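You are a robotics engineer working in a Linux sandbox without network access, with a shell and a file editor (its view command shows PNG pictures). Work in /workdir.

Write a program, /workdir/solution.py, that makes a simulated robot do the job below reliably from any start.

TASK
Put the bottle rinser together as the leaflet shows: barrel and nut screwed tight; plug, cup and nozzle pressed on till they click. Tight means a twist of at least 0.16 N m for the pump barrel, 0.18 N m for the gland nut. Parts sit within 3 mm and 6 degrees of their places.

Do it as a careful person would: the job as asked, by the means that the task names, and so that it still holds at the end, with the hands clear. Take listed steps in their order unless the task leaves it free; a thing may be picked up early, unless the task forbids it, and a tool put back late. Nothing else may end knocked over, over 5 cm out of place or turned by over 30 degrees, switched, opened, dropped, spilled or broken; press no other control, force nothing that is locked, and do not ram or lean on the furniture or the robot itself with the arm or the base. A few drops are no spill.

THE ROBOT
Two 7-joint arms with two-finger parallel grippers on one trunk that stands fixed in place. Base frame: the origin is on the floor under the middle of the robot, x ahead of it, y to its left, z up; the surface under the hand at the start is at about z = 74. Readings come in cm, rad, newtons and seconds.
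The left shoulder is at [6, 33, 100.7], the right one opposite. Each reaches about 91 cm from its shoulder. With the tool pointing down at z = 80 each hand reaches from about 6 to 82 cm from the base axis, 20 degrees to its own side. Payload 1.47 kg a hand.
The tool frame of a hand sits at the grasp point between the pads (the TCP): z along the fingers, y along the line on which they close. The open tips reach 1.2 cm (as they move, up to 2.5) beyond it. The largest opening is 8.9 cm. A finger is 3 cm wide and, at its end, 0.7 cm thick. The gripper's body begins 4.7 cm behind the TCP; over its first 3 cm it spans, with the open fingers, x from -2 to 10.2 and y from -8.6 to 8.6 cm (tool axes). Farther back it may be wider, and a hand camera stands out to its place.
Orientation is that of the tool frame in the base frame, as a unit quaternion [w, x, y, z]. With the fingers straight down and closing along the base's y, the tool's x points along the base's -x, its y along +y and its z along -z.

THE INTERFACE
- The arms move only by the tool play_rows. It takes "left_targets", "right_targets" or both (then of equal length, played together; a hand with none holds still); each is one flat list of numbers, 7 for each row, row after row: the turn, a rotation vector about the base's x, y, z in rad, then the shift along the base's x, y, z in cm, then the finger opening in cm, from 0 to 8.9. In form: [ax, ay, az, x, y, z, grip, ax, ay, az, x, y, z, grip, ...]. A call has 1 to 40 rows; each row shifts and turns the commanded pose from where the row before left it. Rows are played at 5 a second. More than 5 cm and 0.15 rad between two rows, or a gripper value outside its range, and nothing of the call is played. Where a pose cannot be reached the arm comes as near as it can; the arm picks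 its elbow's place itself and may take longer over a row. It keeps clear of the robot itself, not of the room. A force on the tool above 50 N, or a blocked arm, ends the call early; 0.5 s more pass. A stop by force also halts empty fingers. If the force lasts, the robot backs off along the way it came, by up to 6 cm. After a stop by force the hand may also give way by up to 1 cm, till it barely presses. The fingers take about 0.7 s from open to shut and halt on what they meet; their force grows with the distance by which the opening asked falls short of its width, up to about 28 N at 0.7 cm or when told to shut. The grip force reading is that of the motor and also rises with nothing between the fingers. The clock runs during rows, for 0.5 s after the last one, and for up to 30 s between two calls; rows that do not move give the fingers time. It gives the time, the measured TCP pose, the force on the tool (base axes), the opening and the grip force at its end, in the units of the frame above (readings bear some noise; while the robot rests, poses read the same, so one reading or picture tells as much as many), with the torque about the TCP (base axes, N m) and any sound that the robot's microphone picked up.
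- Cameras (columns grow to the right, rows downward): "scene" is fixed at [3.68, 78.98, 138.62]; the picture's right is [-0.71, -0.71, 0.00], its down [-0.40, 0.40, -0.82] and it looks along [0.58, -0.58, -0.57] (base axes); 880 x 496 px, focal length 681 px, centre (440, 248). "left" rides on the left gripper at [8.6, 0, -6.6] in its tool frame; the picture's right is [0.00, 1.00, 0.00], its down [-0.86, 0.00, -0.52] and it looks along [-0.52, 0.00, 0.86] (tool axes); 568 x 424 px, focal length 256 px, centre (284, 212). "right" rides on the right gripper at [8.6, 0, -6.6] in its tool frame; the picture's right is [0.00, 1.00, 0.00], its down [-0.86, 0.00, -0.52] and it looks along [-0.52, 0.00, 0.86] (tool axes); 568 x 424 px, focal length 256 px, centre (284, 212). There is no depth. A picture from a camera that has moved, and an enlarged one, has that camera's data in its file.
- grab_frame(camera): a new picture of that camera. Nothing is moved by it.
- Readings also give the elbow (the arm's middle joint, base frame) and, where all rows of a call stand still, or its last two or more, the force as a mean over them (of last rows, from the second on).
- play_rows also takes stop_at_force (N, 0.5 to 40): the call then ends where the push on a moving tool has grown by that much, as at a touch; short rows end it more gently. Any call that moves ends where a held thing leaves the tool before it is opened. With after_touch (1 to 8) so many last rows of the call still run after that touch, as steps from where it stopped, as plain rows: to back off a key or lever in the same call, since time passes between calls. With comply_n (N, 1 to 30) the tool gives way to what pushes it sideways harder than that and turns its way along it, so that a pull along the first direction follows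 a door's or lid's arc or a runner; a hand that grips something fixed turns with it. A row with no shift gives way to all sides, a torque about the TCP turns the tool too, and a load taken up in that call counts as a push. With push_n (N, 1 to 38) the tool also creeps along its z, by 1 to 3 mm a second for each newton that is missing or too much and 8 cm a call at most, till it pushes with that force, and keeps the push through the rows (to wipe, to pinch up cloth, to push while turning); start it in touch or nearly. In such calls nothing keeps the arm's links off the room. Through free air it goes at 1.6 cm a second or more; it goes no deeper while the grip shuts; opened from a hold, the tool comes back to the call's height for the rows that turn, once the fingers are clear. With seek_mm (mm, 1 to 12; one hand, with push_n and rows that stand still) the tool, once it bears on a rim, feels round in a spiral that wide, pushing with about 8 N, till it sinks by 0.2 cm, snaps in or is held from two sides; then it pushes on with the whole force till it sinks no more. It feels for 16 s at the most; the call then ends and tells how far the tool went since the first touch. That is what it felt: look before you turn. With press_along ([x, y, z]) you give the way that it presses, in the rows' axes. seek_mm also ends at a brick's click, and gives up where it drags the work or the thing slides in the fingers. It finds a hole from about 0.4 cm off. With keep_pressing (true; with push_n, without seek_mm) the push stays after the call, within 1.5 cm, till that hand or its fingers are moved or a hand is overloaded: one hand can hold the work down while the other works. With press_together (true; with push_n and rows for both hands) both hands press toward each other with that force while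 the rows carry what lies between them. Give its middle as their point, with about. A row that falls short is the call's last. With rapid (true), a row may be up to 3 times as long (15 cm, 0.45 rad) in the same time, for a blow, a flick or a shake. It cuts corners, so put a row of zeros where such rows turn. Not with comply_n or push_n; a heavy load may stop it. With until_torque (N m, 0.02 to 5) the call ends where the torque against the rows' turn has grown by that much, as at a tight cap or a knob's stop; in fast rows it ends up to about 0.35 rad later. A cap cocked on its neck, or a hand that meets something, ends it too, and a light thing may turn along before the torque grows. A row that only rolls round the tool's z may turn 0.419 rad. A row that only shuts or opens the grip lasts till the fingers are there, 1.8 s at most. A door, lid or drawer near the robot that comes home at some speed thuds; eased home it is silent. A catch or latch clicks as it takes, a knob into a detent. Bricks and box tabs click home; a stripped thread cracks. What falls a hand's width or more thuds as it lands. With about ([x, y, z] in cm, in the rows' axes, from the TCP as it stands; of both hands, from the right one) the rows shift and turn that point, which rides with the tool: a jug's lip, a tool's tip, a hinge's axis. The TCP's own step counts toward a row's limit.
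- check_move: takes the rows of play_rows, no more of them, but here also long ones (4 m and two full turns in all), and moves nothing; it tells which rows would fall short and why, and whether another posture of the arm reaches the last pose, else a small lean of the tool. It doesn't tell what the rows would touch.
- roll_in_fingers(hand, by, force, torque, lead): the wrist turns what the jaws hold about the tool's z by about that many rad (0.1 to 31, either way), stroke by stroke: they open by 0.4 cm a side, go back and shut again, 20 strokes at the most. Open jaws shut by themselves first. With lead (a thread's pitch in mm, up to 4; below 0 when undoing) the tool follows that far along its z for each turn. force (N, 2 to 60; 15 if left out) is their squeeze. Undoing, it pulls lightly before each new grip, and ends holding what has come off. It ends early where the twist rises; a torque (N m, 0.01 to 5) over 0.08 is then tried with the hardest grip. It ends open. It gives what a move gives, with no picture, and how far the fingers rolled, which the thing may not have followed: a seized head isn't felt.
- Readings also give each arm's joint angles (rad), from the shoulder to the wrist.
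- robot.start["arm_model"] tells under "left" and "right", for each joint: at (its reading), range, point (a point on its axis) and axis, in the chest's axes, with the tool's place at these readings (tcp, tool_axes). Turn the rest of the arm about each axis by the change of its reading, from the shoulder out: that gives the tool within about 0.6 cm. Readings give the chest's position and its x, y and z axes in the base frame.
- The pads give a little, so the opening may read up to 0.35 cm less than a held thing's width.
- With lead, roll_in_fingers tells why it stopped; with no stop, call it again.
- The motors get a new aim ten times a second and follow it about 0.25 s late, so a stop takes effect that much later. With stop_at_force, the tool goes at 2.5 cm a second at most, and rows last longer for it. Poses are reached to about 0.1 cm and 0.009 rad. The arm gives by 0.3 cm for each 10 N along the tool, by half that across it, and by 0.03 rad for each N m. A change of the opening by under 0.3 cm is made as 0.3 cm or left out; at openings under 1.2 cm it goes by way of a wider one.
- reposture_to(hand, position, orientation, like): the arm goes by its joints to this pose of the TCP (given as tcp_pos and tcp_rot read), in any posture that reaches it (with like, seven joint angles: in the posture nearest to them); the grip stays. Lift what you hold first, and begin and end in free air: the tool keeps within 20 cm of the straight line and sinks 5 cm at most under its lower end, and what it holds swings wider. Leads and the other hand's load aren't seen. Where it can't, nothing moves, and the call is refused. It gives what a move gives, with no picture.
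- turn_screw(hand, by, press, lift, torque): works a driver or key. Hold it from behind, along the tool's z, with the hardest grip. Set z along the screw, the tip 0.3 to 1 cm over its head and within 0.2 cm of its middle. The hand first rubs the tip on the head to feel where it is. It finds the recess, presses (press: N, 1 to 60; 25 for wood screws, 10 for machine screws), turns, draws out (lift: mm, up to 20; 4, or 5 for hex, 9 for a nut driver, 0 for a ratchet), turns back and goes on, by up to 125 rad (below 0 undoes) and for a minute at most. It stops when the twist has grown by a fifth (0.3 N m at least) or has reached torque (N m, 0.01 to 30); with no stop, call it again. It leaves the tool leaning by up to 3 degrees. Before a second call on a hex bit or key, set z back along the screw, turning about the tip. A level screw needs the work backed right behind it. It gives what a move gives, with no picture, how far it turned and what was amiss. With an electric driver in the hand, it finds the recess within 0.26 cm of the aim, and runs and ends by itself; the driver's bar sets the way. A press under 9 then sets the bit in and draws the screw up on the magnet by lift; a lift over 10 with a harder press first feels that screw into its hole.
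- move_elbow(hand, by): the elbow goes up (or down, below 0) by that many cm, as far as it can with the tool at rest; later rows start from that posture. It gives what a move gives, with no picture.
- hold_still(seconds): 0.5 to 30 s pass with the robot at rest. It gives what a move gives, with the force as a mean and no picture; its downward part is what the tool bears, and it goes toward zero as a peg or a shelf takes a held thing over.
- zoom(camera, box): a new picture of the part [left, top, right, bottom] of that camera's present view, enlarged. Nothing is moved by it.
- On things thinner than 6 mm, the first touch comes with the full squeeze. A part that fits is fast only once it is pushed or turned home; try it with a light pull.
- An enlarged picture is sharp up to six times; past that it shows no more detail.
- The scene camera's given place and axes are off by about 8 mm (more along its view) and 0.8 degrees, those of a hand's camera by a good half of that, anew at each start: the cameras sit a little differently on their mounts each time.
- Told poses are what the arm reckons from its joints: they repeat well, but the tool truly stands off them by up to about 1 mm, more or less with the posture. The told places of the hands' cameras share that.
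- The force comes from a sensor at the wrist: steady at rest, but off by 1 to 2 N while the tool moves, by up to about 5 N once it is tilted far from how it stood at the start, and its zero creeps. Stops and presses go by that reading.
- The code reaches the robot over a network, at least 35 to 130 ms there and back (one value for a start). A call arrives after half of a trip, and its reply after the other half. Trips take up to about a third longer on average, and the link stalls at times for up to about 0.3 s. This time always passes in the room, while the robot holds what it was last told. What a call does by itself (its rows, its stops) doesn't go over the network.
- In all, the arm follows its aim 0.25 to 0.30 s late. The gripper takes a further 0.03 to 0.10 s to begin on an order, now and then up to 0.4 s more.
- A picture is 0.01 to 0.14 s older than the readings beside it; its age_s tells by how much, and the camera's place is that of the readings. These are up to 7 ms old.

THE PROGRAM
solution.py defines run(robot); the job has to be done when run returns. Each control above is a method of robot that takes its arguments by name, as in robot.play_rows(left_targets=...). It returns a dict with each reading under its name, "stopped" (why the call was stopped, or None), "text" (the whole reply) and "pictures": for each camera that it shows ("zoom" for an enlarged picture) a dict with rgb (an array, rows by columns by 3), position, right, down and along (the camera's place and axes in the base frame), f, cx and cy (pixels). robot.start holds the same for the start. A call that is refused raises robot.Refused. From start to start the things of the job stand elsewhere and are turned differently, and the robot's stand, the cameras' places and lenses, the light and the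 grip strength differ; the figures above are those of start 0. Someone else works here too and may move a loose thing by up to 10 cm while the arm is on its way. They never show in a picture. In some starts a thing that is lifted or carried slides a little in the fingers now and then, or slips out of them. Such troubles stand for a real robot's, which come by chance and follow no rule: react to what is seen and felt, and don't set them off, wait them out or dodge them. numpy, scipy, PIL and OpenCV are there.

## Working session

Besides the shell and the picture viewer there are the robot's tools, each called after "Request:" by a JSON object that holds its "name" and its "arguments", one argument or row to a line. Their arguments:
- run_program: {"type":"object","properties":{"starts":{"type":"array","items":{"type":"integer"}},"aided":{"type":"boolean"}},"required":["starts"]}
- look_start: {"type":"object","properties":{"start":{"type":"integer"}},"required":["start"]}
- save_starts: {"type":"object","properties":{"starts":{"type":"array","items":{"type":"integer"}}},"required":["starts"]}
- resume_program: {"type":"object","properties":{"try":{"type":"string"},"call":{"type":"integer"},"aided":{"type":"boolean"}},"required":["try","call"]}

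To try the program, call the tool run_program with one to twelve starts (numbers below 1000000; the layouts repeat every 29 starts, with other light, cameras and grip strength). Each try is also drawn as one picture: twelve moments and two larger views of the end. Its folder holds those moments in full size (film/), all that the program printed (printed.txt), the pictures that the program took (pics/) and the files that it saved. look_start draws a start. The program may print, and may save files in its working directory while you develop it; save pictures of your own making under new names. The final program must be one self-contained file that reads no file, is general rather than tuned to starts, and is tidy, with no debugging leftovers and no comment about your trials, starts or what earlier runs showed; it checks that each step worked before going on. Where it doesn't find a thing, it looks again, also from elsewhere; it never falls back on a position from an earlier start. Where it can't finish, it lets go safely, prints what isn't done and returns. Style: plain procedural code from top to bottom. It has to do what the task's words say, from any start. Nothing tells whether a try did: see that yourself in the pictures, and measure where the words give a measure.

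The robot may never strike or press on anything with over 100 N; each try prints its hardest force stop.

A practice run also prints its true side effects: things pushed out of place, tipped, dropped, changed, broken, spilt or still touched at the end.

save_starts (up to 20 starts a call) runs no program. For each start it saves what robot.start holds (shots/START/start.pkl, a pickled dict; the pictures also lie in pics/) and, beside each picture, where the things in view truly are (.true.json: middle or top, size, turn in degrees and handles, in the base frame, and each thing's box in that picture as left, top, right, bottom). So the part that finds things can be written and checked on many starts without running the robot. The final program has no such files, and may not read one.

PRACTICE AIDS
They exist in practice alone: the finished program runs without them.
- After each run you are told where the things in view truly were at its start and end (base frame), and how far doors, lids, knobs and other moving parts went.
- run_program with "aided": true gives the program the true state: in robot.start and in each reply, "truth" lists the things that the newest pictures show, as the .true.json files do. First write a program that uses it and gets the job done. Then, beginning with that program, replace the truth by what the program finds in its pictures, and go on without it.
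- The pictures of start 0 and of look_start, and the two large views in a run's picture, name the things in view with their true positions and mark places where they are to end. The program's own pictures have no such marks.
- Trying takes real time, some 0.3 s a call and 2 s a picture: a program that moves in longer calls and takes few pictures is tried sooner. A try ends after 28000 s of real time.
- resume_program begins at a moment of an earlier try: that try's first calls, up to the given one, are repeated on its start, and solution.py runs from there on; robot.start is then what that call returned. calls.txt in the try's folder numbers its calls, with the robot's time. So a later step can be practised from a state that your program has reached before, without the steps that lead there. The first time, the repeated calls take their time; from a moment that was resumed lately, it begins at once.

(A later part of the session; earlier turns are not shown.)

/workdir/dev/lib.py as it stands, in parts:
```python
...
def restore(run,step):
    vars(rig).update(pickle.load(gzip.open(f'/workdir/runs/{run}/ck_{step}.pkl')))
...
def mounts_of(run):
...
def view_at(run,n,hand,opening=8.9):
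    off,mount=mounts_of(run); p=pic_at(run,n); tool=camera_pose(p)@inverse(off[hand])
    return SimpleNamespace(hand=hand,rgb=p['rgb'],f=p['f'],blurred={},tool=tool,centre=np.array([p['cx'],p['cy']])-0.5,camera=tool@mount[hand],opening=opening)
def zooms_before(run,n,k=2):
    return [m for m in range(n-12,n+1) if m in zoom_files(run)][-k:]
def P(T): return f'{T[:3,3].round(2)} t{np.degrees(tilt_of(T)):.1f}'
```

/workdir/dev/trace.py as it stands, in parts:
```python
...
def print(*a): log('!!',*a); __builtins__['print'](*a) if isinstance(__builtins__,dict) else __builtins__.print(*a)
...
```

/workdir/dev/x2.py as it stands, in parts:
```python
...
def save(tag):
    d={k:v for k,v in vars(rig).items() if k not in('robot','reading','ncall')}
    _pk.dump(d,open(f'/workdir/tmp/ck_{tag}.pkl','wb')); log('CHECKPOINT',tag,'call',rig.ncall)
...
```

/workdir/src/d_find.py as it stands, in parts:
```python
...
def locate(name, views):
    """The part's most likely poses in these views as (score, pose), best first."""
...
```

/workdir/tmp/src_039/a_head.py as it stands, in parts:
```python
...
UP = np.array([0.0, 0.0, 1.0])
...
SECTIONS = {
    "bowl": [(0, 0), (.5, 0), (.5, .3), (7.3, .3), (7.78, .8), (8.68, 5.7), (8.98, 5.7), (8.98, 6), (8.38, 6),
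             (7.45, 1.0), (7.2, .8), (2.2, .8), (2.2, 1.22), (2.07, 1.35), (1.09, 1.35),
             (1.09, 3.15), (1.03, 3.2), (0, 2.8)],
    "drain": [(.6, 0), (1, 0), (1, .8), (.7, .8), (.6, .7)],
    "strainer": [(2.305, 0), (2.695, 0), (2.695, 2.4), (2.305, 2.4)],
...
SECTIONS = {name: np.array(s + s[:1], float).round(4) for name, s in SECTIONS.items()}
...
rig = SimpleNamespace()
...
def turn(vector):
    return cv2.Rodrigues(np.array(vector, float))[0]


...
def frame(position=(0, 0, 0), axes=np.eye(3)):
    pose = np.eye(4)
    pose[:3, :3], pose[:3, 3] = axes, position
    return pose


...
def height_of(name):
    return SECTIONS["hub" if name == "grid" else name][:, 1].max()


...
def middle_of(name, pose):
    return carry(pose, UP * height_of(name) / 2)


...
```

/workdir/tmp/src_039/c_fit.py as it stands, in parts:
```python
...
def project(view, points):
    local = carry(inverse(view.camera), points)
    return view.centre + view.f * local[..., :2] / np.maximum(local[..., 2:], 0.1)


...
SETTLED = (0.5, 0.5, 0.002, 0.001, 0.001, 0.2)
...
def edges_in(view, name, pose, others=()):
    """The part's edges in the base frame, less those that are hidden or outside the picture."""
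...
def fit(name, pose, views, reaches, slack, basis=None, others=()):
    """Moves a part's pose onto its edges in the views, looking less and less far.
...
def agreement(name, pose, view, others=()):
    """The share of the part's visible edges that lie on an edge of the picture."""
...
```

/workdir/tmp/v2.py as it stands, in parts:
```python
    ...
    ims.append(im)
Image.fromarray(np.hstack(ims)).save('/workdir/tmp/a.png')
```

```bash
cd /workdir && cat src/b_arm.py src/f_look.py; cat tmp/p1.py tmp/q5.py; nproc
```

```text
# ---------------------------------------------------------------- arms

def call(control, **arguments):
    reply = getattr(rig.robot, control)(**arguments)
    rig.reading.update(reply)
    rig.clicks += "snap" in reply["text"]
    return reply


def tool_pose(hand):
    w, x, y, z = rig.reading[hand + "_tcp_rot"]
    return frame(rig.reading[hand + "_tcp_pos"], Rotation.from_quat([x, y, z, w]).as_matrix())


def opening_of(hand):
    return rig.reading[hand + "_finger_gap"]


def joints_of(hand):
    return np.array(rig.reading[hand + "_joint angles"])


def shoulder_of(hand):
    return carry(rig.chest, rig.arms[hand]["point"][0])


def arm_pose(hand, joints):
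    """The tool's pose, and a point on and the direction of each joint's axis."""
    arm = rig.arms[hand]
    axes, origin = rig.chest[:3, :3], rig.chest[:3, 3]
    points, directions = [], []
    for point, axis, change in zip(arm["point"], arm["axis"], joints - arm["at"]):
        points.append(origin + axes @ point)
        directions.append(axes @ axis)
        axes = axes @ turn(axis * change)
        origin = points[-1] - axes @ point
    tool = frame(origin + axes @ arm["tcp"], axes @ arm["tool_axes"].T)
    return tool, np.array(points), np.array(directions)


def flange_of(hand, tool):
    """The way from the shoulder to the wrist."""
    return tool[:3, 3] - 24.7 * tool[:3, 2] - shoulder_of(hand)


def within_reach(hand, tool):
    return np.linalg.norm(flange_of(hand, tool)) < 73


def posture_for(hand, goal):
    """Joint angles with the elbow up that reach the goal with room to spare, or None."""
    arm = rig.arms[hand]
    sense = np.sign(arm["axis"][0][2])
    flange = flange_of(hand, goal)
    if not within_reach(hand, goal):
        return None
    joints = np.array([sense * np.arctan2(flange[1], flange[0]), 0.4, 0, 1.6, 0, 1.1, 0])
    axes = arm_pose(hand, joints)[0][:3, :3]
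    joints[6] = sense * np.arctan2(goal[:3, 0] @ axes[:, 1], goal[:3, 0] @ axes[:, 0])
    for _ in range(30):
        tool, points, directions = arm_pose(hand, joints)
        error = np.r_[goal[:3, 3] - tool[:3, 3], 20 * turn_vector(goal[:3, :3] @ tool[:3, :3].T)]
        if np.abs(error).max() < 0.02:
            break
        slopes = np.r_[np.cross(directions, tool[:3, 3] - points).T, 20 * directions.T]
        eased = slopes * [1, 1, 0.02, 1, 0.2, 1, 1]
        step = eased.T @ np.linalg.solve(slopes @ eased.T + 0.1 * np.eye(6), error)
        joints += step * min(1, 0.4 / max(np.abs(step).max(), 1e-9))
    else:
        return None
    joints[6] = (joints[6] + np.pi) % (2 * np.pi) - np.pi
    spare = np.minimum(joints - arm["range"][:, 0], arm["range"][:, 1] - joints)
    if spare.min() < 0.15 or joints[3] < 0.7 or abs(joints[4]) > 1.9:
        return None
    return joints


def difference(pose, other):
    """The turn and the shift that take the other pose to this one."""
    return np.r_[turn_vector(pose[:3, :3] @ other[:3, :3].T), pose[:3, 3] - other[:3, 3]]


def after_row(pose, row):
    return frame(pose[:3, 3] + row[3:6], turn(row[:3]) @ pose[:3, :3])


def rows_through(hand, poses, step):
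    rows, last = [], rig.aim[hand]
    for pose in poses:
        change = difference(pose, last)
        count = max(np.linalg.norm(change[3:]) / step, np.linalg.norm(change[:3]) / 0.14, 1)
        count = int(np.ceil(count))
        rows += [np.r_[change / count, rig.grip[hand]]] * count
        last = pose
    return rows


def reset_aim(hand):
    rig.aim[hand], rig.aim_weight[hand] = tool_pose(hand), 0.5


def play(hand, rows, **options):
    """Plays rows of one hand and keeps track of the pose that the arm aims at."""
    for first in range(0, len(rows), 40):
        batch = rows[first:first + 40]
        reply = call("play_rows", **{hand + "_targets": np.ravel(batch).tolist()}, **options)
        for row in batch:
            rig.aim[hand] = after_row(rig.aim[hand], row)
        off = np.linalg.norm(difference(tool_pose(hand), rig.aim[hand]) * np.repeat([15, 1], 3))
        if reply["stopped"] or "push_n" in options or off > 0.7:
            reset_aim(hand)
        if reply["stopped"]:
            break
    return reply


def move(hand, goal, step=3.5, **options):
    return play(hand, rows_through(hand, [goal], step), **options)


def rest(hand, seconds=0.5):
    """Lets the arm settle; gives the force on the tool. The readings refine the arm's aim."""
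    force = np.array(call("hold_still", seconds=seconds)[hand + "_mean force"])
    rig.aim_weight[hand] = min(rig.aim_weight[hand] + 1, 4)
    off = difference(tool_pose(hand), rig.aim[hand])
    rig.aim[hand] = after_row(rig.aim[hand], off / rig.aim_weight[hand])
    return force


def still_rows(hand, count):
    return [np.r_[np.zeros(6), rig.grip[hand]]] * count


def set_grip(hand, opening):
    rig.grip[hand] = float(np.clip(opening, 0, OPEN))
    return play(hand, still_rows(hand, 2))


def reposture(hand, goal, joints):
    x, y, z, w = Rotation.from_matrix(goal[:3, :3]).as_quat().tolist()
    call("reposture_to", hand=hand, position=goal[:3, 3].tolist(), orientation=[w, x, y, z],
         like=joints.tolist())
    reset_aim(hand)


# ---------------------------------------------------------------- looking round

def close_up(hand, name, pose, spare=0.8):
    return zoom_on(hand, middle_of(name, pose), 1.1 * size_of(name) + spare)


def wide_view(hand):
    """The camera's whole view, put together from four enlarged quarters."""
    half = rig.picture_size[hand] / 2
    boxes = [np.r_[half * corner, half * corner + half] for corner in ((0, 0), (1, 0), (0, 1), (1, 1))]
    tiles = [view_of(hand, call("zoom", camera=hand, box=box.tolist())["pictures"]["zoom"])
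             for box in boxes]
    tiles[0].rgb = np.vstack([np.hstack([tile.rgb for tile in tiles[k:k + 2]]) for k in (0, 2)])
    return tiles[0]


def survey():
    """Views of the whole table, each time from another line."""
    x, height = ((57, 26), (42, 30), (61, 27))[rig.surveys % 3]
    rig.surveys += 1
    views = []
    for hand, stops in (("left", (44, 22, 0)), ("right", (-2, -24))):
        for y in stops:
            look_from(hand, pointing_down([x, y, TABLE + height], SIDE[hand] * np.pi / 2))
            views.append(wide_view(hand))
    return views


def look_pose(hand, point, yaw, pitches, distance):
    """A pose in free air that points the camera at the point, as (price, tool, joints), or None."""
    for price, pitch in enumerate(pitches):
        tool = pointing_down((0, 0, 0), yaw, pitch)
        camera = tool @ rig.mount[hand]
        tool = shifted(tool, point - distance * camera[:3, 2] - camera[:3, 3])
        lift = max(rise_needed(carry(tool, hand_points(OPEN)[::5]), 2), TABLE + 15 - tool[2, 3], 0)
        tool = shifted(tool, lift * UP)
        joints = posture_for(hand, tool) if lift < 9 else None
        if joints is not None and joints[5] > 0.2:
            return 0.2 * price + 0.03 * lift + effort(hand, tool) + awkwardness(joints), tool, joints
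    return None


def hidden_share(name, pose, eye):
    points = points_of(name, pose)
    return behind_parts(things(name), points[::len(points) // 40 + 1], eye).mean()


def two_looks(name, pose, distance=25):
    """A hand and two poses of it that show the part freely from two sides."""
    pairs, middle = [], middle_of(name, pose)
    for hand in HANDS:
        looks = []
        for yaw in YAWS[::2] + rig.chance.uniform(0, 0.5) if SIDE[hand] * middle[1] > -18 else ():
            if look := look_pose(hand, middle, yaw, (0, 0.25, -0.25, -0.45), distance):
                price, tool, joints = look
                price += 2 * hidden_share(name, pose, (tool @ rig.mount[hand])[:3, 3])
                looks.append((price, yaw, joints[6], tool))
        for first, second in permutations(looks, 2):
            turning = abs(first[2] - joints_of(hand)[6]) + abs(second[2] - first[2]) + abs(second[2])
            price = first[0] + second[0] + np.cos(first[1] - second[1]) ** 2 + 0.04 * turning
            pairs.append((price, hand, (first[3], second[3])))
    if not pairs:
        raise Trouble(f"no hand can look at the {name}")
    return min(pairs, key=lambda pair: pair[0])[1:]


def look_from(hand, tool):
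    if abs(joints_of(hand)[0]) > 2.5:
        if rig.working not in (None, hand):
            park(rig.working)
        park(hand)
    travel(hand, tool, OPEN)
    rest(hand)


def taken_by_other(name, pose, claimed):
    """Whether a sighting is only another part, whose place is known."""
    middle = middle_of(name, pose)
    return any(np.linalg.norm(middle - middle_of(other, place)) < max(1.2, 0.4 * size_of(other))
               for other, place in claimed if other not in (name, "bowl"))


def find_parts(views):
    """Notes where the parts that aren't fitted lie, and other places where they might."""
    wanted = [name for name in COLOURS if name not in rig.fitted and name != "bowl"]
    before, rig.loose = rig.loose, {name: pose for name, pose in rig.loose.items() if name == "bowl"}
    rig.guesses = {name: [] for name in COLOURS}
    for names in ([name for name in wanted if name != "ball"], {"ball"} & set(wanted)):
        found = [(score * (1.4 if np.linalg.norm((pose - before.get(name, 0))[:2, 3]) < 1.5 else 1), name, pose)
                 for name in names for score, pose in locate(name, views)]
        for score, name, pose in sorted(found, key=lambda sighting: -sighting[0]):
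            if name not in rig.loose and not taken_by_other(name, pose, things()):
                rig.loose[name] = pose
            else:
                rig.guesses[name].append(pose)


def find_bowl(views):
    """The bowl's pose from the outline of its colour."""
    sightings = sightings_of("bowl", views)
    if not sightings:
        raise Trouble("the bowl is not in sight")
    return frame([*sightings[0][1][:2], TABLE])


def take_stock():
    """Looks over the whole table, and into the bowl, for the loose parts."""
    views = survey()
    if "bowl" in rig.fitted:
        hand, tools = two_looks("bowl", rig.bowl, 22)
        for tool in tools:
            look_from(hand, tool)
            views.append(see_bowl(hand))
    else:
        rig.loose["bowl"] = fit("bowl", find_bowl(views), views, (0.6, 0.3, 0.12), (1, 1) + (1e-4,) * 4)
    find_parts(views)


def tell_from_nozzle(found, views):
    """The plug looks much like the nozzle; a place is left to the one that fits it better."""
    rivals = locate("nozzle", views)
    for score, pose in found:
        same = [rival for rival in rivals if taken_by_other("plug", pose, [("nozzle", rival[1])])]
        if score > 0.3 and same and same[0][0] > score:
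            rig.loose["nozzle"] = same[0][1]
        elif score > 0.3 and taken_by_other("plug", pose, [t for t in things() if t[0] == "nozzle"]):
            del rig.loose["nozzle"]


def look_closely(name, guess):
    """Two close views of a place; gives them if they show the part, and notes its pose."""
    for _ in range(2):
        try:
            hand, tools = two_looks(name, guess)
        except Trouble:
            return None
        views = []
        for tool in tools:
            look_from(hand, tool)
            views.append(close_up(hand, name, guess, 2.2))
        found = locate(name, views)
        if name == "plug":
            tell_from_nozzle(found, views)
        found = [(score, pose) for score, pose in found if not taken_by_other(name, pose, things())]
        if not found:
            return None
        for score, pose in found:
            if np.linalg.norm(middle_of(name, pose) - middle_of(name, guess)) < 2.2 and score > 0.3:
                rig.loose[name] = pose
                return views
        guess = found[0][1]
    return None


def seek(name):
    """Close views of a loose part, wherever it has got to."""
    for surveys_left in (3, 2, 1, 0):
        guesses = [rig.loose[name]] if name in rig.loose else []
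        for guess in guesses + (rig.guesses[name][:2] if surveys_left < 3 else []):
            if views := look_closely(name, guess):
                return views
        if surveys_left:
            take_stock()
    raise Lost(f"the {name} is nowhere to be seen")


def see_bowl(hand):
    """Refits the bowl to a new picture from where the hand is."""
    others = things("bowl") + ([(rig.held[hand][0], held_pose(hand))] if rig.held[hand] else [])
    view = close_up(hand, "bowl", rig.bowl, 0)
    bowl = fit("bowl", rig.bowl, [view], (0.4, 0.2, 0.1, 0.05), UPRIGHT, others=others)
    if agreement("bowl", bowl, view, others) < 0.25:
        wide = zoom_on(hand, rig.bowl[:3, 3], 40)
        bowl = fit("bowl", find_bowl([wide]), [wide], (0.8, 0.4, 0.2, 0.1), UPRIGHT)
        if agreement("bowl", bowl, wide) < 0.25 or np.linalg.norm(bowl - rig.bowl) > 12:
            raise Trouble("the bowl is not where it was")
    rig.bowl = frame([*bowl[:2, 3], TABLE])
    return view


# ---------------------------------------------------------------- calibrating the hand cameras

def calibration_views(hand, bowl, count):
    middle, looks = middle_of("bowl", bowl), []
    for index, yaw in enumerate(YAWS):
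        pitches = ((0, -0.25, -0.45), (-0.25, 0, -0.45), (0.3, 0, -0.25))[index % 3]
        if look := look_pose(hand, middle, yaw, pitches, (24, 31)[index % 2]):
            looks.append(look)
    looks.sort(key=lambda look: look[2][6] * np.sign(-joints_of(hand)[6] or 1))
    if len(looks) < 3:
        raise Trouble(f"the {hand} hand can't look at the bowl")
    views = []
    for index in np.unique(np.linspace(0, len(looks) - 1, count).round().astype(int)):
        look_from(hand, looks[index][1])
        views.append(close_up(hand, "bowl", bowl, 1.5))
    return views


def remount(hand, mount, views):
    rig.mount[hand] = mount
    for view in views:
        view.camera = view.tool @ rig.mount[view.hand]


def calibrate(hand, bowl, count):
    """Finds how the camera truly sits on the hand from views of the bowl; gives the bowl's pose."""
    views, mount = calibration_views(hand, bowl, count), rig.mount[hand]
    slopes, places = [[0, 0, 0, 0, 0, 3], *(0.03 * np.eye(6)[:3])], [3 * TABLE, 0, 0, 0]
    for view in views:
        for _, middle, _, _ in sightings_of("bowl", [view])[:1]:
            alone = fit("bowl", pose_from("bowl", middle, UP), [view], (0.5, 0.25, 0.1), UPRIGHT)
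            slopes += np.c_[-view.camera[:3, :3], np.eye(3)].tolist()
            places += alone[:3, 3].tolist()
    rough = np.linalg.lstsq(np.array(slopes), np.array(places), rcond=None)[0]
    total = np.r_[rough[:3], 0, 0, 0, rough[3:] - [*rough[3:5], TABLE]]
    slack = np.array([0.6, 0.6, 0.6, 0.01, 0.01, 0.01, 1, 1, 0.02])
    for reach in np.repeat([0.5, 0.25, 0.12, 0.06, 0.05], 2):
        remount(hand, mount @ nudge(total[:6]), views)
        bowl = frame([*rough[3:5], TABLE] + total[6:])
        matches = []
        for view in views:
            points, directions = edges_in(view, "bowl", bowl)
            ways, misses, strengths = match_edges(view, points, directions, reach)
            matches.append((np.c_[-motion_slopes(points, ways, view.camera), ways], misses, strengths))
        total += robust_step(*map(np.concatenate, zip(*matches)), reach, slack, total)
    if min(agreement("bowl", bowl, view) for view in views) < 0.35:
        rig.mount[hand] = mount
        raise Trouble(f"the {hand} camera's views of the bowl don't agree")
    return bowl
exec(open('/workdir/dev/lib.py').read())
import time
def setup(s):
    D=dataset(s); st=dict(D.start); st['pictures']=D.pictures
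    begin(SimpleNamespace(start=st)); rig.mount=D.mount
    rig.boards,rig.leaflet,rig.ground=pickle.load(open(f'/workdir/data/sv/f{s}.pkl','rb')); rig.loose=pickle.load(open(f'/workdir/data/sv/p{s}.pkl','rb'))
    for n,vs in D.close.items():
        if n!='ball' and D.truth[n]['tilt']>2: rig.loose[n]=locate(n,vs)[0][1]
        elif n in D.upright: rig.loose[n]=D.upright[n]
    rig.loose['ball']=frame(np.array(D.truth['ball']['centre'])-0.7*UP)
    return D
def desc(h,held,t): return f'{h[0]} b{pitch_of(held):.2f} lean{np.degrees(np.arccos(-t[2,2].clip(-1,1))):.0f} roll{np.degrees(t[2,1]):.0f} cl{clearance(t,openings_for(n)[0],obstacles(n)):.2f}'
if __name__=='__main__':
  for s in list(map(int,sys.argv[1:])) or STARTS:
    D=setup(s); out=[]
    for n,_ in STEPS:
        t0=time.time(); pose=rig.loose[n]; h,_=two_looks(n,pose); t1=time.time(); rig.working=h
        g=next(grasps_of(n,pose,fitting_holds(n)),None)
        if g: 
            if tilt_of(pose)>0.05 or abs(pitch_of(g[1]))>0.01 and n!='grid' or time.time()-t1>1: out.append(f'{n}: direct {desc(*g)} {time.time()-t1:.1f}s')
        else:
            p=plan_standing(n,pose); k='STAND'
            if not p: p=plan_laying(n,pose); k='LAY'
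            out.append(f'{n}({np.degrees(tilt_of(pose)):.0f}): '+(f'{k} {desc(*p[:3])} -> {p[3][:2,3].round()} lean{np.degrees(np.arccos(-p[3][2,2].clip(-1,1))):.0f}' if p else 'NONE')+f' {time.time()-t1:.1f}s')
        del rig.loose[n]
        if n=='bowl': rig.bowl=frame([37,1,74]); rig.fitted[n]=np.zeros(3); rig.drain=heading(0)*5.39
        else: rig.fitted[n]=seat_guesses(n)[0][:3,3]
    print(s,f'look {t1-t0:.1f}s',' | '.join(out),flush=True)
exec(open('/workdir/dev/lib.py').read())
exec(open('/workdir/tmp/p1.py').read().split("if __name__")[0].split('\n',1)[1])
# planner on fallen poses
from scipy.spatial import ConvexHull
def stable(n):
    sec=SECTIONS[n] if n!='grid' else np.r_[SECTIONS[n],SECTIONS['hub']]
    pts=np.r_[sec,sec*[-1,1]]; H=ConvexHull(pts); 
    a,b=sec[:-1],sec[1:]; r=(a[:,0]+b[:,0])/2; z=(a[:,1]+b[:,1])/2; w=(b[:,1]-a[:,1])*r*r; com=np.array([0,(w*z).sum()/w.sum()]); out=set()
    for (i,j),eq in zip(H.simplices,H.equations):
        t=(com-pts[i])@(pts[j]-pts[i])/((pts[j]-pts[i])@(pts[j]-pts[i]))
        if 0.05<t<0.95 and np.linalg.norm(pts[j]-pts[i])>0.5: out.add(round(float(np.arccos(-eq[1])),3))
    return sorted(out)
def posed(n,tilt,az,xy,floor):
    p=frame((0,0,0),turn(UP*az)@turn([0,tilt,0])); p=shifted(p,np.r_[xy-middle_of(n,p)[:2],0]); return shifted(p,UP*(floor-lowest_of(n,p)))
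def solve(n,pose,depth=0):
    rig.loose[n]=pose
    g=next(grasps_of(n,pose,fitting_holds(n)),None)
    if g: return 'D'
    if n=='seal': return 'shift'
    p=plan_standing(n,pose)
    if p: return 'S'
    p=plan_laying(n,pose)
    if p and depth<2: return f'L{np.degrees(tilt_of(p[3]@p[1])):.0f}'+solve(n,p[3]@p[1],depth+1)
    try: lift_out(n,pose)
    except Trouble: return 'X'
    except KeyboardInterrupt: return 'O'
def travel(*a): raise KeyboardInterrupt
D=setup(0); rig.mishaps=0; where=sys.argv[1]
for n,_ in STEPS:
    if n!='bowl':
        out=[]; t0=time.time()
        for tilt in [t for t in (stable(n) if n!='ball' else []) if t>0.1 and not(t>3 and n in('seal','spring','strainer','plunger','nozzle'))]:
            if where=='table': res=[solve(n,posed(n,tilt,az,np.array([42,-22]),74)) for az in (0.3,2.2,4)]
            elif n in('grid',): continue
            else:
                fl=74+(6.4 if 'grid' in rig.fitted else 0.8); rr=min(5.2,7.2-radius_of(n)) if n!='strainer' else 4.4
                res=[solve(n,posed(n,tilt,a+az,rig.bowl[:2,3]+rr*heading(a)[:2],fl)) for a,az in ((1.5,1.57),(3,-1.57),(4.5,0.6),(2.2,3.5)) if tilt>0.1 and tilt<3 or a<3.1]
            out.append(f'{np.degrees(tilt):.0f}: '+','.join(res))
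        print(n,' | '.join(out),f'{time.time()-t0:.0f}s',flush=True)
    rig.loose.pop(n,None)
    if n=='bowl': rig.bowl=frame([37,1,74]); rig.fitted[n]=np.zeros(3); rig.drain=heading(0)*5.39
    else: rig.fitted[n]=seat_guesses(n)[0][:3,3]
2
```

```bash
cd /workdir && cat src/c_fit.py; (time python3 tmp/p1.py) 2>&1 | cut -c1-330
```

```text
# ---------------------------------------------------------------- pictures

def camera_pose(picture):
    left, _, right = np.linalg.svd(np.array([picture[k] for k in ("right", "down", "along")]).T)
    return frame(picture["position"], left @ right)


def view_of(hand, picture):
    """A hand camera's picture with its calibrated camera and the tool's pose."""
    tool = frame(rig.reading[hand + "_tcp_pos"], camera_pose(picture)[:3, :3] @ CAMERA_AXES.T)
    return SimpleNamespace(hand=hand, rgb=picture["rgb"], f=picture["f"], blurred={}, tool=tool,
                           centre=np.array([picture["cx"], picture["cy"]]) - 0.5,
                           camera=tool @ rig.mount[hand], opening=opening_of(hand))


def project(view, points):
    local = carry(inverse(view.camera), points)
    return view.centre + view.f * local[..., :2] / np.maximum(local[..., 2:], 0.1)


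def zoom_on(hand, middle, radius):
    """An enlarged picture that shows a ball of this radius round the middle."""
    size, f = rig.picture_size[hand], rig.focal[hand]
    local = carry(inverse(tool_pose(hand) @ rig.mount[hand]), middle)
    depth = max(local[2], 1.0)
    half = size * np.clip(f * radius * np.linalg.norm(local) / depth ** 2 / size[1], 1 / 12, 0.5)
    centre = np.clip(size / 2 + f * local[:2] / depth, half, size - half)
    box = np.clip(np.r_[centre - half, centre + half], 0, np.r_[size, size])
    return view_of(hand, call("zoom", camera=hand, box=box.tolist())["pictures"]["zoom"])


def blurred(view, sigma):
    level = int(np.clip(round(2 * np.log2(sigma / 0.7)), 0, 8))
    if level not in view.blurred:
        view.blurred[level] = cv2.GaussianBlur(view.rgb, (0, 0), 0.7 * 2 ** (level / 2))
    return view.blurred[level]


def log_colours(view, sigma, dark=4):
    return np.log(cv2.GaussianBlur(view.rgb.astype(np.float32), (0, 0), max(sigma, 0.7)) + dark)


def sample(image, pixels):
    return cv2.remap(image, pixels.astype(np.float32), None, cv2.INTER_LINEAR,
                     borderMode=cv2.BORDER_REPLICATE)


# ---------------------------------------------------------------- fitting a part to its edges

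ON_TABLE = (1, 1, 1e-4, 1e-4, 1e-4, 0.05)
SETTLED = (0.5, 0.5, 0.002, 0.001, 0.001, 0.2)
UPRIGHT = (1, 1, 1, 1e-4, 1e-4, 1e-4)
FREE = (0.5, 0.5, 0.5, 0.2, 0.2, 0.2)


def behind_section(section, points, eye):
    """Which points a body of revolution hides from the eye, all in the body's frame."""
    ray = eye - points
    rise = np.where(np.abs(ray[:, 2:]) < 1e-3, 1e-3, ray[:, 2:])
    (radius, height), (widen, climb) = section[:-1].T, np.diff(section, axis=0).T
    first, further = (height - points[:, 2:]) / rise, climb / rise
    x, y = points[:, :1] + first * ray[:, :1], points[:, 1:2] + first * ray[:, 1:2]
    dx, dy = further * ray[:, :1], further * ray[:, 1:2]
    a = dx * dx + dy * dy - widen * widen
    a = np.where(np.abs(a) < 1e-12, 1e-12, a)
    b = x * dx + y * dy - radius * widen
    square = b * b - a * (x * x + y * y - radius * radius)
    hidden = np.zeros(a.shape, bool)
    for sign in (-1, 1):
        share = (-b + sign * np.sqrt(np.maximum(square, 0))) / a
        along = first + share * further
        hidden |= (square > 0) & (share >= 0) & (share <= 1) & (along > 1e-4) & (along < 1)
    return hidden.any(axis=1)


def behind_parts(parts, points, eye):
    hidden, rays = np.zeros(len(points), bool), unit(points - eye)
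    for name, pose in parts:
        middle = middle_of(name, pose) - eye
        near = ~hidden & (middle @ middle - (rays @ middle) ** 2 < size_of(name) ** 2)
        if near.any():
            to_part = inverse(pose)
            hidden[near] = behind_section(SECTIONS[name], carry(to_part, points[near]), carry(to_part, eye))
    return hidden


def behind_fingers(view, points, margin=0.05):
    to_tool = inverse(view.tool)
    eye = carry(to_tool, view.camera[:3, 3])
    ray = (carry(to_tool, points) - eye + 1e-9)[:, None, None]
    ends = (finger_boxes(view.opening) + [[-margin], [margin]] - eye) / ray
    enter, leave = ends.min(axis=2).max(axis=2), ends.max(axis=2).min(axis=2)
    return ((enter < leave) & (enter > 0) & (enter < 1)).any(axis=1)


def section_edges(section, eye):
    """Points and directions of a body's creases and outline that the eye sees, in its frame."""
    steps = np.diff(section, axis=0)
    normals = unit(np.c_[steps[:, 1], -steps[:, 0]])
    found = []
    for index, ((radius, height), (widen, climb)) in enumerate(zip(section, steps)):
        if radius > 0:
            angles = np.linspace(0, 2 * np.pi, int(np.clip(40 * radius, 24, 120)), endpoint=False)
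            normal = unit(normals[index] + normals[index - 1] + 1e-6)
            found.append(np.c_[angles, np.tile([radius, height, *normal, 0, 1, 0],
                                               (len(angles), 1))])
        if climb > 0.2:
            cosine = (radius + widen * (eye[2] - height) / climb) / (np.hypot(*eye[:2]) + 1e-6)
            shares = np.linspace(0.1, 0.9, int(np.clip(7 * np.hypot(widen, climb), 2, 30)))
            for sign in (-1, 1) if abs(cosine) < 1 else ():
                angle = np.arctan2(eye[1], eye[0]) + sign * np.arccos(cosine)
                found.append(np.c_[np.full(len(shares), angle),
                                   section[index] + shares[:, None] * steps[index],
                                   np.tile([*normals[index], widen, 0, climb], (len(shares), 1))])
    angles, radii, heights, outward, upward, *direction = np.concatenate(found).T[:, :, None]
    out = np.c_[np.cos(angles), np.sin(angles), 0 * angles]
    points = radii * out + heights * UP
    directions = direction[0] * out + direction[1] * np.cross(UP, out) + direction[2] * UP
    seen = ~behind_section(section, points + 0.006 * (outward * out + upward * UP), eye)
    return points[seen], unit(directions[seen])


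def line_edges(corners):
    points = np.linspace(corners[:-1], corners[1:], 60, axis=1)
    return points.reshape(-1, 3), np.repeat(unit(np.diff(corners, axis=0)), 60, axis=0)


def part_edges(name, eye):
    """The edges of a part that the eye sees, in the part's frame."""
    if name == "leaflet":
        return line_edges(LEAFLET)
    if name in BOARDS:
        points, directions = line_edges(rim_of(name))
        facing = (np.cross(directions, UP) * (eye - points)).sum(axis=1) > 0
        return np.r_[points, points[facing] - UP], np.r_[directions, directions[facing]]
    if name == "ball":
        angles = np.linspace(0, 2 * np.pi, 60, endpoint=False)
        ring = np.array([heading(a) for a in angles]) @ tipped(unit(eye - 0.7 * UP)).T
        return 0.7 * (UP + ring), np.cross(unit(eye), ring)
    points, directions = section_edges(SECTIONS[name], eye)
    if name == "grid":
        more = section_edges(SECTIONS["hub"], eye)
        seen = ~behind_section(SECTIONS["hub"], points, eye) & (points[:, 2] > 0.5)
        return np.r_[points[seen], more[0]], np.r_[directions[seen], more[1]]
    return points, directions


def edges_in(view, name, pose, others=()):
    """The part's edges in the base frame, less those that are hidden or outside the picture."""
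    eye = view.camera[:3, 3]
    points, directions = part_edges(name, carry(inverse(pose), eye))
    points, directions = carry(pose, points), directions @ pose[:3, :3].T
    pixels = project(view, points)
    seen = ((pixels > 3) & (pixels < np.array(view.rgb.shape[1::-1]) - 4)).all(axis=1)
    seen &= ~behind_fingers(view, points)
    seen[seen] = ~behind_parts(others, points[seen], eye)
    return points[seen], directions[seen]


def match_edges(view, points, directions, reach):
    """Looks across each model edge for an edge of the picture, about this far.

    Gives the way across the edge in space, how far the picture's edge lies that way, and its
    strength from 0 to 1.
    """
    if not len(points):
        return np.zeros((0, 3)), np.zeros(0), np.zeros(0)
    pixels = project(view, points)
    along = unit(project(view, points + 0.01 * directions) - pixels)
    across = np.c_[-along[:, 1], along[:, 0]]
    depth = (points - view.camera[:3, 3]) @ view.camera[:3, 2]
    slope = np.c_[across * view.f, -(across * (pixels - view.centre)).sum(axis=1)]
    slope = slope @ view.camera[:3, :3].T / depth[:, None]
    scale = np.linalg.norm(slope, axis=1)
    step = max(reach * np.median(scale) / 7, 0.5)
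    offsets = np.arange(-9, 10) * step
    line = pixels[:, None] + across[:, None] * offsets[:, None]
    colours = np.mean([sample(blurred(view, 0.9 * step), line + along[:, None] * aside)
                       for aside in np.array([-1.5, 0, 1.5]) * max(step, 1.5)], axis=0)
    change = np.linalg.norm(colours[:, 2:] - colours[:, :-2], axis=2)
    before, here, after = change[:, :-2], change[:, 1:-1], change[:, 2:]
    where = offsets[2:-2] + step * (after - before) / np.maximum(4 * here - 2 * (after + before), 1e-6)
    strength = here ** 2 / (here ** 2 + 8 ** 2) * (here >= before) * (here >= after)
    best = (strength * here ** 0.3 * np.exp(-0.5 * (where / (3.5 * step)) ** 2)).argmax(axis=1)
    pick = np.arange(len(best)), best
    return slope / scale[:, None], np.where(strength[pick] > 0, where[pick], 0) / scale, strength[pick]


def robust_step(slopes, misses, strengths, reach, slack, so_far):
    """The change of the unknowns that best removes the misses, with outliers weighed down."""
    change = np.zeros(len(slack))
    for tolerance in reach * np.array([1, 0.5, 0.33, 0.33]):
        weights = strengths / (1 + ((misses - slopes @ change) / tolerance) ** 2) ** 2 / (2 * reach) ** 2
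        change = np.linalg.solve(slopes.T @ (slopes * weights[:, None]) + np.diag(slack ** -2.0),
                                 slopes.T @ (weights * misses) - so_far / slack ** 2)
    return change


def motion_slopes(points, ways, basis):
    """How far points go along their ways as they shift along and turn about the basis's axes."""
    return np.c_[ways @ basis[:3, :3], np.cross(points - basis[:3, 3], ways) @ basis[:3, :3]]


def nudge(change):
    return frame(change[:3], turn(change[3:]))


def fit(name, pose, views, reaches, slack, basis=None, others=()):
    """Moves a part's pose onto its edges in the views, looking less and less far.

    The slack says how freely it shifts along and turns about the axes of the basis.
    """
    if basis is None:
        basis = frame(middle_of(name, pose) if name in SECTIONS else pose[:3, 3])
    start, total = pose, np.zeros(6)
    for reach in np.repeat(reaches, 2):
        slopes, misses, strengths = [], [], []
        for view in views:
            points, directions = edges_in(view, name, pose, others)
            ways, miss, strength = match_edges(view, points, directions, reach)
            slopes.append(motion_slopes(points, ways, basis @ frame(total[:3])))
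            misses.append(miss)
            strengths.append(strength)
        total += robust_step(np.concatenate(slopes), np.concatenate(misses),
                             np.concatenate(strengths), reach, np.array(slack, float), total)
        pose = basis @ nudge(total) @ inverse(basis) @ start
    return pose


def agreement(name, pose, view, others=()):
    """The share of the part's visible edges that lie on an edge of the picture."""
    points, directions = edges_in(view, name, pose, others)
    if len(points) < 20:
        return 0.0
    tolerance = max(0.03, 1.2 * np.linalg.norm(pose[:3, 3] - view.camera[:3, 3]) / view.f)
    _, misses, strengths = match_edges(view, points, directions, 1.5 * tolerance)
    return float(np.mean(strengths * np.exp(-0.5 * (misses / tolerance) ** 2)))

0 look 0.0s seal: direct l b0.75 lean43 roll0 cl0.60 0.4s | plunger: direct l b0.25 lean14 roll0 cl0.60 0.0s | cup: direct r b0.20 lean11 roll0 cl0.60 0.2s
1 look 0.1s seal: direct l b0.75 lean43 roll0 cl0.60 0.3s | barrel(0): STAND r b0.45 lean26 roll0 cl0.60 -> [ 37. -21.] lean26 1.4s | plunger: direct r b0.25 lean14 roll0 cl0.60 0.1s
2 look 0.0s strainer: direct l b-0.00 lean12 roll0 cl0.60 0.1s | plug(90): STAND r b-0.62 lean54 roll0 cl0.60 -> [ 40. -22.] lean36 0.1s | seal: direct l b0.75 lean43 roll0 cl0.60 0.4s | nut: direct r b-0.00 lean4 roll0 cl0.60 0.0s
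3 look 0.1s strainer: direct l b-0.25 lean6 roll0 cl0.60 0.0s | seal: direct l b0.75 lean19 roll0 cl0.60 0.1s | barrel(90): LAY l b-1.57 lean30 roll-29 cl0.60 -> [40. 20.] lean0 0.7s | plunger: direct r b0.25 lean14 roll0 cl0.60 0.1s | nut: direct r b-0.00 lean22 roll0 cl0.60 0.0s | cup(54): LAY r b1.55 lean34 roll0 cl0.60 -> [ 
5 look 0.0s seal: direct l b0.75 lean43 roll0 cl0.60 0.4s | barrel(90): STAND l b0.96 lean35 roll0 cl0.60 -> [40. 21.] lean55 0.1s | plunger: direct r b0.25 lean14 roll0 cl0.60 0.2s
6 look 0.0s seal: direct l b0.75 lean22 roll0 cl0.60 0.1s | barrel(90): STAND l b-0.80 lean44 roll0 cl0.60 -> [41. 20.] lean46 0.1s | plunger: direct r b0.25 lean14 roll0 cl0.60 0.0s | nut: direct r b-0.00 lean25 roll0 cl0.60 0.0s
7 look 0.1s seal: direct l b0.75 lean18 roll0 cl0.35 0.1s | barrel(0): STAND l b0.45 lean26 roll-0 cl0.60 -> [39. 20.] lean26 0.4s | plunger: direct r b0.25 lean14 roll-0 cl0.60 0.0s | bush: direct l b-0.00 lean40 roll0 cl0.60 0.2s | cup: direct r b0.20 lean11 roll0 cl0.60 0.1s
8 look 0.1s seal: direct l b0.60 lean57 roll6 cl0.60 0.3s | spring(90): LAY r b-1.56 lean15 roll15 cl0.48 -> [ 40. -20.] lean0 0.8s | plunger: direct r b0.25 lean14 roll0 cl0.60 0.0s
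9 look 0.0s seal: direct r b0.75 lean43 roll26 cl0.35 0.2s | barrel(0): STAND l b0.25 lean14 roll0 cl0.60 -> [40. 20.] lean14 1.3s | plunger: direct r b0.25 lean14 roll0 cl0.60 0.0s | cup: direct r b-0.00 lean56 roll0 cl0.60 0.0s
10 look 0.0s seal(0): NONE 0.2s | barrel(0): STAND r b0.45 lean26 roll0 cl0.60 -> [ 37. -21.] lean26 0.4s | nut: direct r b-0.00 lean23 roll0 cl0.60 0.0s | cup: direct r b0.20 lean11 roll0 cl0.60 0.1s
11 look 0.0s strainer: direct l b-0.25 lean8 roll0 cl0.60 0.0s | seal: direct l b0.75 lean43 roll0 cl0.60 0.4s | barrel(90): STAND l b-0.80 lean44 roll0 cl0.60 -> [41. 20.] lean46 0.1s | plunger: direct r b0.25 lean14 roll0 cl0.60 0.0s | cup(0): STAND r b0.45 lean26 roll0 cl0.60 -> [ 40. -20.] lean26 0.2s
12 look 0.1s strainer: direct l b-0.00 lean12 roll0 cl0.60 0.0s | seal: direct l b0.75 lean43 roll0 cl0.60 0.4s | barrel(0): STAND r b0.45 lean26 roll0 cl0.57 -> [ 37. -21.] lean26 1.4s | spring(90): STAND r b0.96 lean35 roll0 cl0.60 -> [ 41. -22.] lean55 0.1s | plunger: direct r b0.25 lean14 roll0 cl0.60 0.1s | cup: direct r b0
13 look 0.1s strainer: direct l b-0.00 lean16 roll0 cl0.60 0.0s | seal: direct l b0.75 lean43 roll0 cl0.60 0.4s | nut: direct r b-0.00 lean24 roll0 cl0.60 0.0s | cup(55): STAND r b0.96 lean12 roll-12 cl0.60 -> [ 40. -21.] lean55 0.2s
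15 look 0.1s seal: direct l b0.75 lean43 roll0 cl0.60 0.3s | barrel(0): STAND r b0.25 lean14 roll0 cl0.60 -> [ 40. -20.] lean14 1.3s | plunger: direct r b0.25 lean14 roll0 cl0.60 0.0s | bush: direct r b-0.00 lean36 roll0 cl0.60 0.0s | cup: direct l b0.20 lean11 roll0 cl0.60 0.0s

real	0m44.904s
user	0m43.661s
sys	0m0.603s
```

```bash
cd /workdir && grep -n "#7[3-9][0-9]\]" runs/039_start30/log.txt | cut -c1-200 | head -40
```

```text
151:[1066s #743]   look nut [56.20 -29.48 74.06] t0.6 err[-0.01 0.01 0.05] tt0 scores [0.71]
152:[1066s #743]   take nut right pitch -0.00 lean 1 roll -0 clear 0.60 [0.00 0.00 3.17]
153:[1078s #753]     held nut gap 4.2 28.0 moved [-0.02 -0.00 -0.02] -0.0deg agree [0.65 0.22 0.22 0.21 0.21 0.17 0.19 0.19 0.14 0.57 0.42]
154:[1083s #755]        play_rows right {} [44.59 -9.50 95.87] heard: thud
155:[1084s #756]   INJECT drop nut 5 of 18
156:[1084s #756] !! the right hand was stopped: injected
157:[1086s #757]   fell nut [44.50 -9.51 92.66] t0.9 loose
158:[1102s #771]   look nut [44.16 -16.02 74.00] t0.0 err[-0.04 -0.02 -0.01] tt180 scores [0.68]
159:[1102s #771]   take nut right pitch -0.00 lean 0 roll 0 clear 0.60 [0.00 0.00 3.17]
160:[1113s #781]     held nut gap 4.2 27.8 moved [0.00 0.00 0.00] 0.0deg agree [0.50 0.24 0.25 0.22 0.22 0.22 0.23 0.24 0.35 0.25 0.25]
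161:[1119s #785]     held nut gap 4.2 28.5 moved [-0.00 -0.00 -0.00] 0.0deg agree [0.58 0.27 0.26 0.28 0.27 0.27 0.27 0.28 0.40 0.31 0.28]
162:[1119s #786]     hover nut bowl moved [-0.02 0.01] 0.76
163:[1119s #787]     guide nut [0.04 -0.06] [0.74 0.36 0.60 0.74 0.56 0.44]
164:[1132s #794]        play_rows right {'stop_at_force': 3} [34.52 7.76 86.88] stopped in row 4 (right hand): touch; the commanded pose now lies on the row's line, as far along as the tool got
165:[1135s #798]   caught nut False [0.70 0.38] [74.02 74.63]
166:[1135s #798]   enter nut [0. 0.] False [0.01 -0.00 10.71] t0.1 F [0.7 0.2 -0.2]
```

```bash
cd /workdir && cat > tmp/q8.py <<'EOF'
exec(open('/workdir/dev/lib.py').read())
restore('039_start30','nut')
print(rig.working, mounts_of('039_start30')[0].keys())
ims=[]
for n in (743,771):
    vs=[view_at('039_start30',k,'right') for k in zooms_before('039_start30',n)]
    print(zooms_before('039_start30',n))
    r=locate('nut',vs); print([(round(s,2),P(p)) for s,p in r])
    p=r[0][1]
    fl=frame(p[:3,3]+UP*height_of('nut'),turn([np.pi,0,0]))
    for nm,q in (('up',p),('flip',fl)):
        q=fit('nut',q,vs,(0.25,0.12,0.06),SETTLED)
        print(nm,P(q),[round(agreement('nut',q,v),2) for v in vs])
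        for v in vs:
            im=v.rgb.copy(); pts,_=edges_in(v,'nut',q)
            for u in project(v,pts): cv2.circle(im,(int(u[0]),int(u[1])),1,(255,255,0),-1)
            ims.append(cv2.resize(im,(426,318)))
Image.fromarray(np.vstack([np.hstack(ims[:4]),np.hstack(ims[4:])])).save('/workdir/tmp/a.png')
EOF
python3 tmp/q8.py
```

```text
right dict_keys(['left', 'right'])
[740, 743]
[(np.float64(0.56), '[ 56.07 -29.49  74.  ] t0.0')]
up [ 56.07 -29.49  74.  ] t0.0 [0.72, 0.23]
flip [ 56.08 -29.45  75.58] t180.0 [0.38, 0.2]
[768, 771]
[(np.float64(0.58), '[ 44.2  -15.91  74.13] t2.1')]
up [ 44.2  -15.9   74.13] t2.1 [0.47, 0.43]
flip [ 44.17 -15.89  75.71] t180.0 [0.45, 0.42]
```

View /workdir/tmp/a.png

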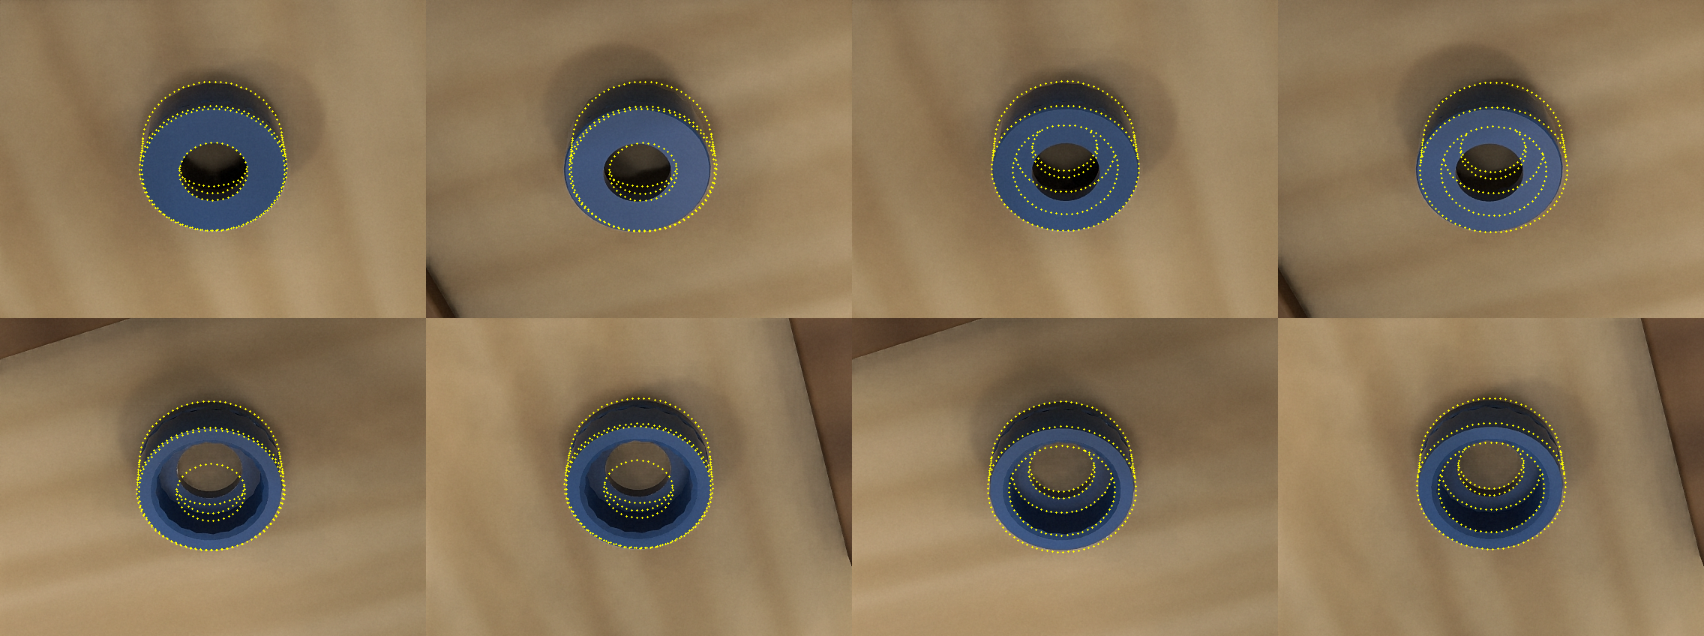

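```bash
cd /workdir && cat > tmp/q8.py <<'EOF'
exec(open('/workdir/dev/lib.py').read())
restore('039_start30','nut')
ims=[]
for k in (768,771):
    v=view_at('039_start30',k,'right')
    q=frame([44.17,-15.89,75.58],turn([np.pi,0,0]))
    SECTIONS['nut']=np.array([(1.72,0),(2.103,0),(2.103,1.53),(2.05,1.58),(.975,1.58),(.975,1.3),(1.5,1.3),(1.5,0.2),(1.72,0)])
    q=fit('nut',q,[v],(0.12,0.06,0.04),SETTLED)
    print(P(q),agreement('nut',q,v))
    pts,_=edges_in(v,'nut',q); c=project(v,middle_of('nut',q)).astype(int)
    im=(255*(v.rgb/255.)**0.6).astype(np.uint8); S=3
    im=cv2.resize(im,None,fx=S,fy=S,interpolation=cv2.INTER_CUBIC)
    for u in project(v,pts): cv2.circle(im,(int((u[0]+.5)*S),int((u[1]+.5)*S)),1,(255,255,0),-1)
    ims.append(im[c[1]*S-380:c[1]*S+380,c[0]*S-380:c[0]*S+380])
Image.fromarray(np.hstack(ims)).save('/workdir/tmp/a.png')
EOF
python3 tmp/q8.py
```

```text
[ 44.12 -15.86  75.58] t180.0 0.4419615151378005
[ 44.11 -15.98  75.58] t180.0 0.45449077716985725
```

View /workdir/tmp/a.png

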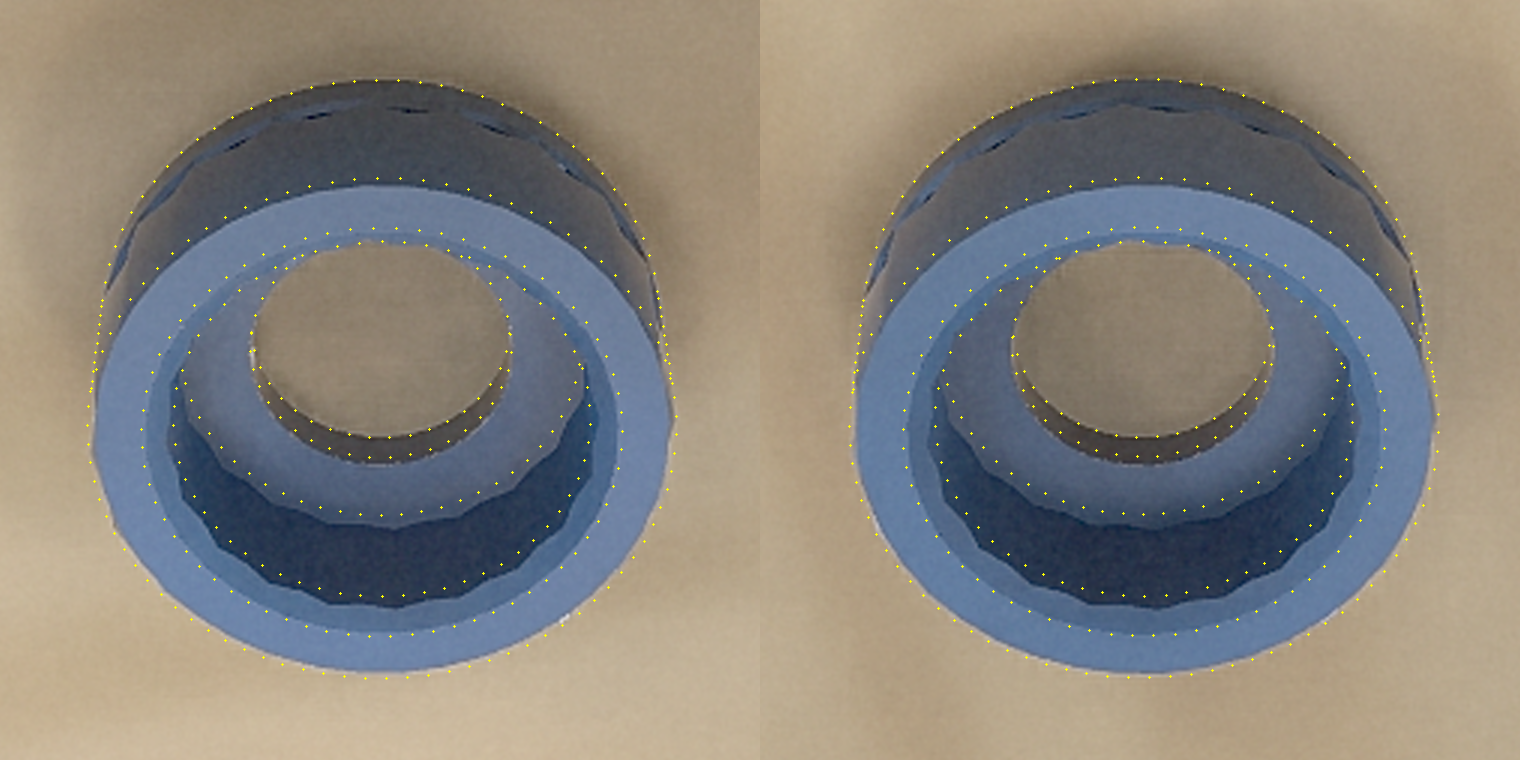

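```bash
cd /workdir && cat > tmp/q8.py <<'EOF'
exec(open('/workdir/dev/lib.py').read())
restore('039_start30','nut')
vs=[view_at('039_start30',k,'right') for k in (768,771)]
qs=[frame([44.12,-15.86,75.58],turn([np.pi,0,0])),frame([44.11,-15.98,75.58],turn([np.pi,0,0]))]
def setsec(p):
    ro,rc,ri,zc,ze=p
    SECTIONS['nut']=np.array([(rc,0),(ro,0),(2.103,1.53),(2.05,1.58),(.975,1.58),(.975,ze),(ri,ze),(ri,zc),(rc,0)])
def sc(p):
    setsec(p); return np.mean([agreement('nut',fit('nut',q,[v],(0.06,0.04),SETTLED),v) for q,v in zip(qs,vs)])
p=np.array([2.07,1.70,1.55,0.2,1.25]); best=sc(p)
for it in range(3):
    for i in range(5):
        for d in (-0.04,-0.02,-0.01,0.01,0.02,0.04):
            t=p.copy(); t[i]+=d; s=sc(t)
            if s>best: best,p=s,t
print(p,best)
EOF
python3 tmp/q8.py; cat tmp/q3.py
```

```text
[2.05 1.69 1.57 0.19 1.23] 0.7647081384459034
exec(open('/workdir/dev/lib.py').read())
exec(open('/workdir/tmp/p1.py').read().split("def desc")[0].split('\n',1)[1])
for s in map(int,sys.argv[1:]):
    D=setup(s); out=[]; rig.mishaps=0
    for n,vs in D.close.items():
        if n in('ball','bowl'): continue
        r=locate(n,vs); sc,p=r[0]; e=np.linalg.norm(middle_of(n,p)-D.truth[n]['centre']); dt=np.degrees(tilt_of(p))-D.truth[n]['tilt']
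        if e>0.3 or abs(dt)>4 or sc<0.45: out.append(f'{n} {sc:.2f} e{e:.2f} dt{dt:.0f} tt{D.truth[n]["tilt"]} rest{rest_error(n,p):.2f}')
    rig.loose={'bowl':rig.loose['bowl']}; find_parts(D.wide)
    out+=[f'WIDE {n} {np.linalg.norm(middle_of(n,p)-D.truth[n]["centre"]):.1f}' for n,p in rig.loose.items() if np.linalg.norm(middle_of(n,p)-D.truth[n]['centre'])>0.8]+[f'MISSING {n}' for n in COLOURS if n not in rig.loose]
    print(s,' '.join(out),flush=True)
```

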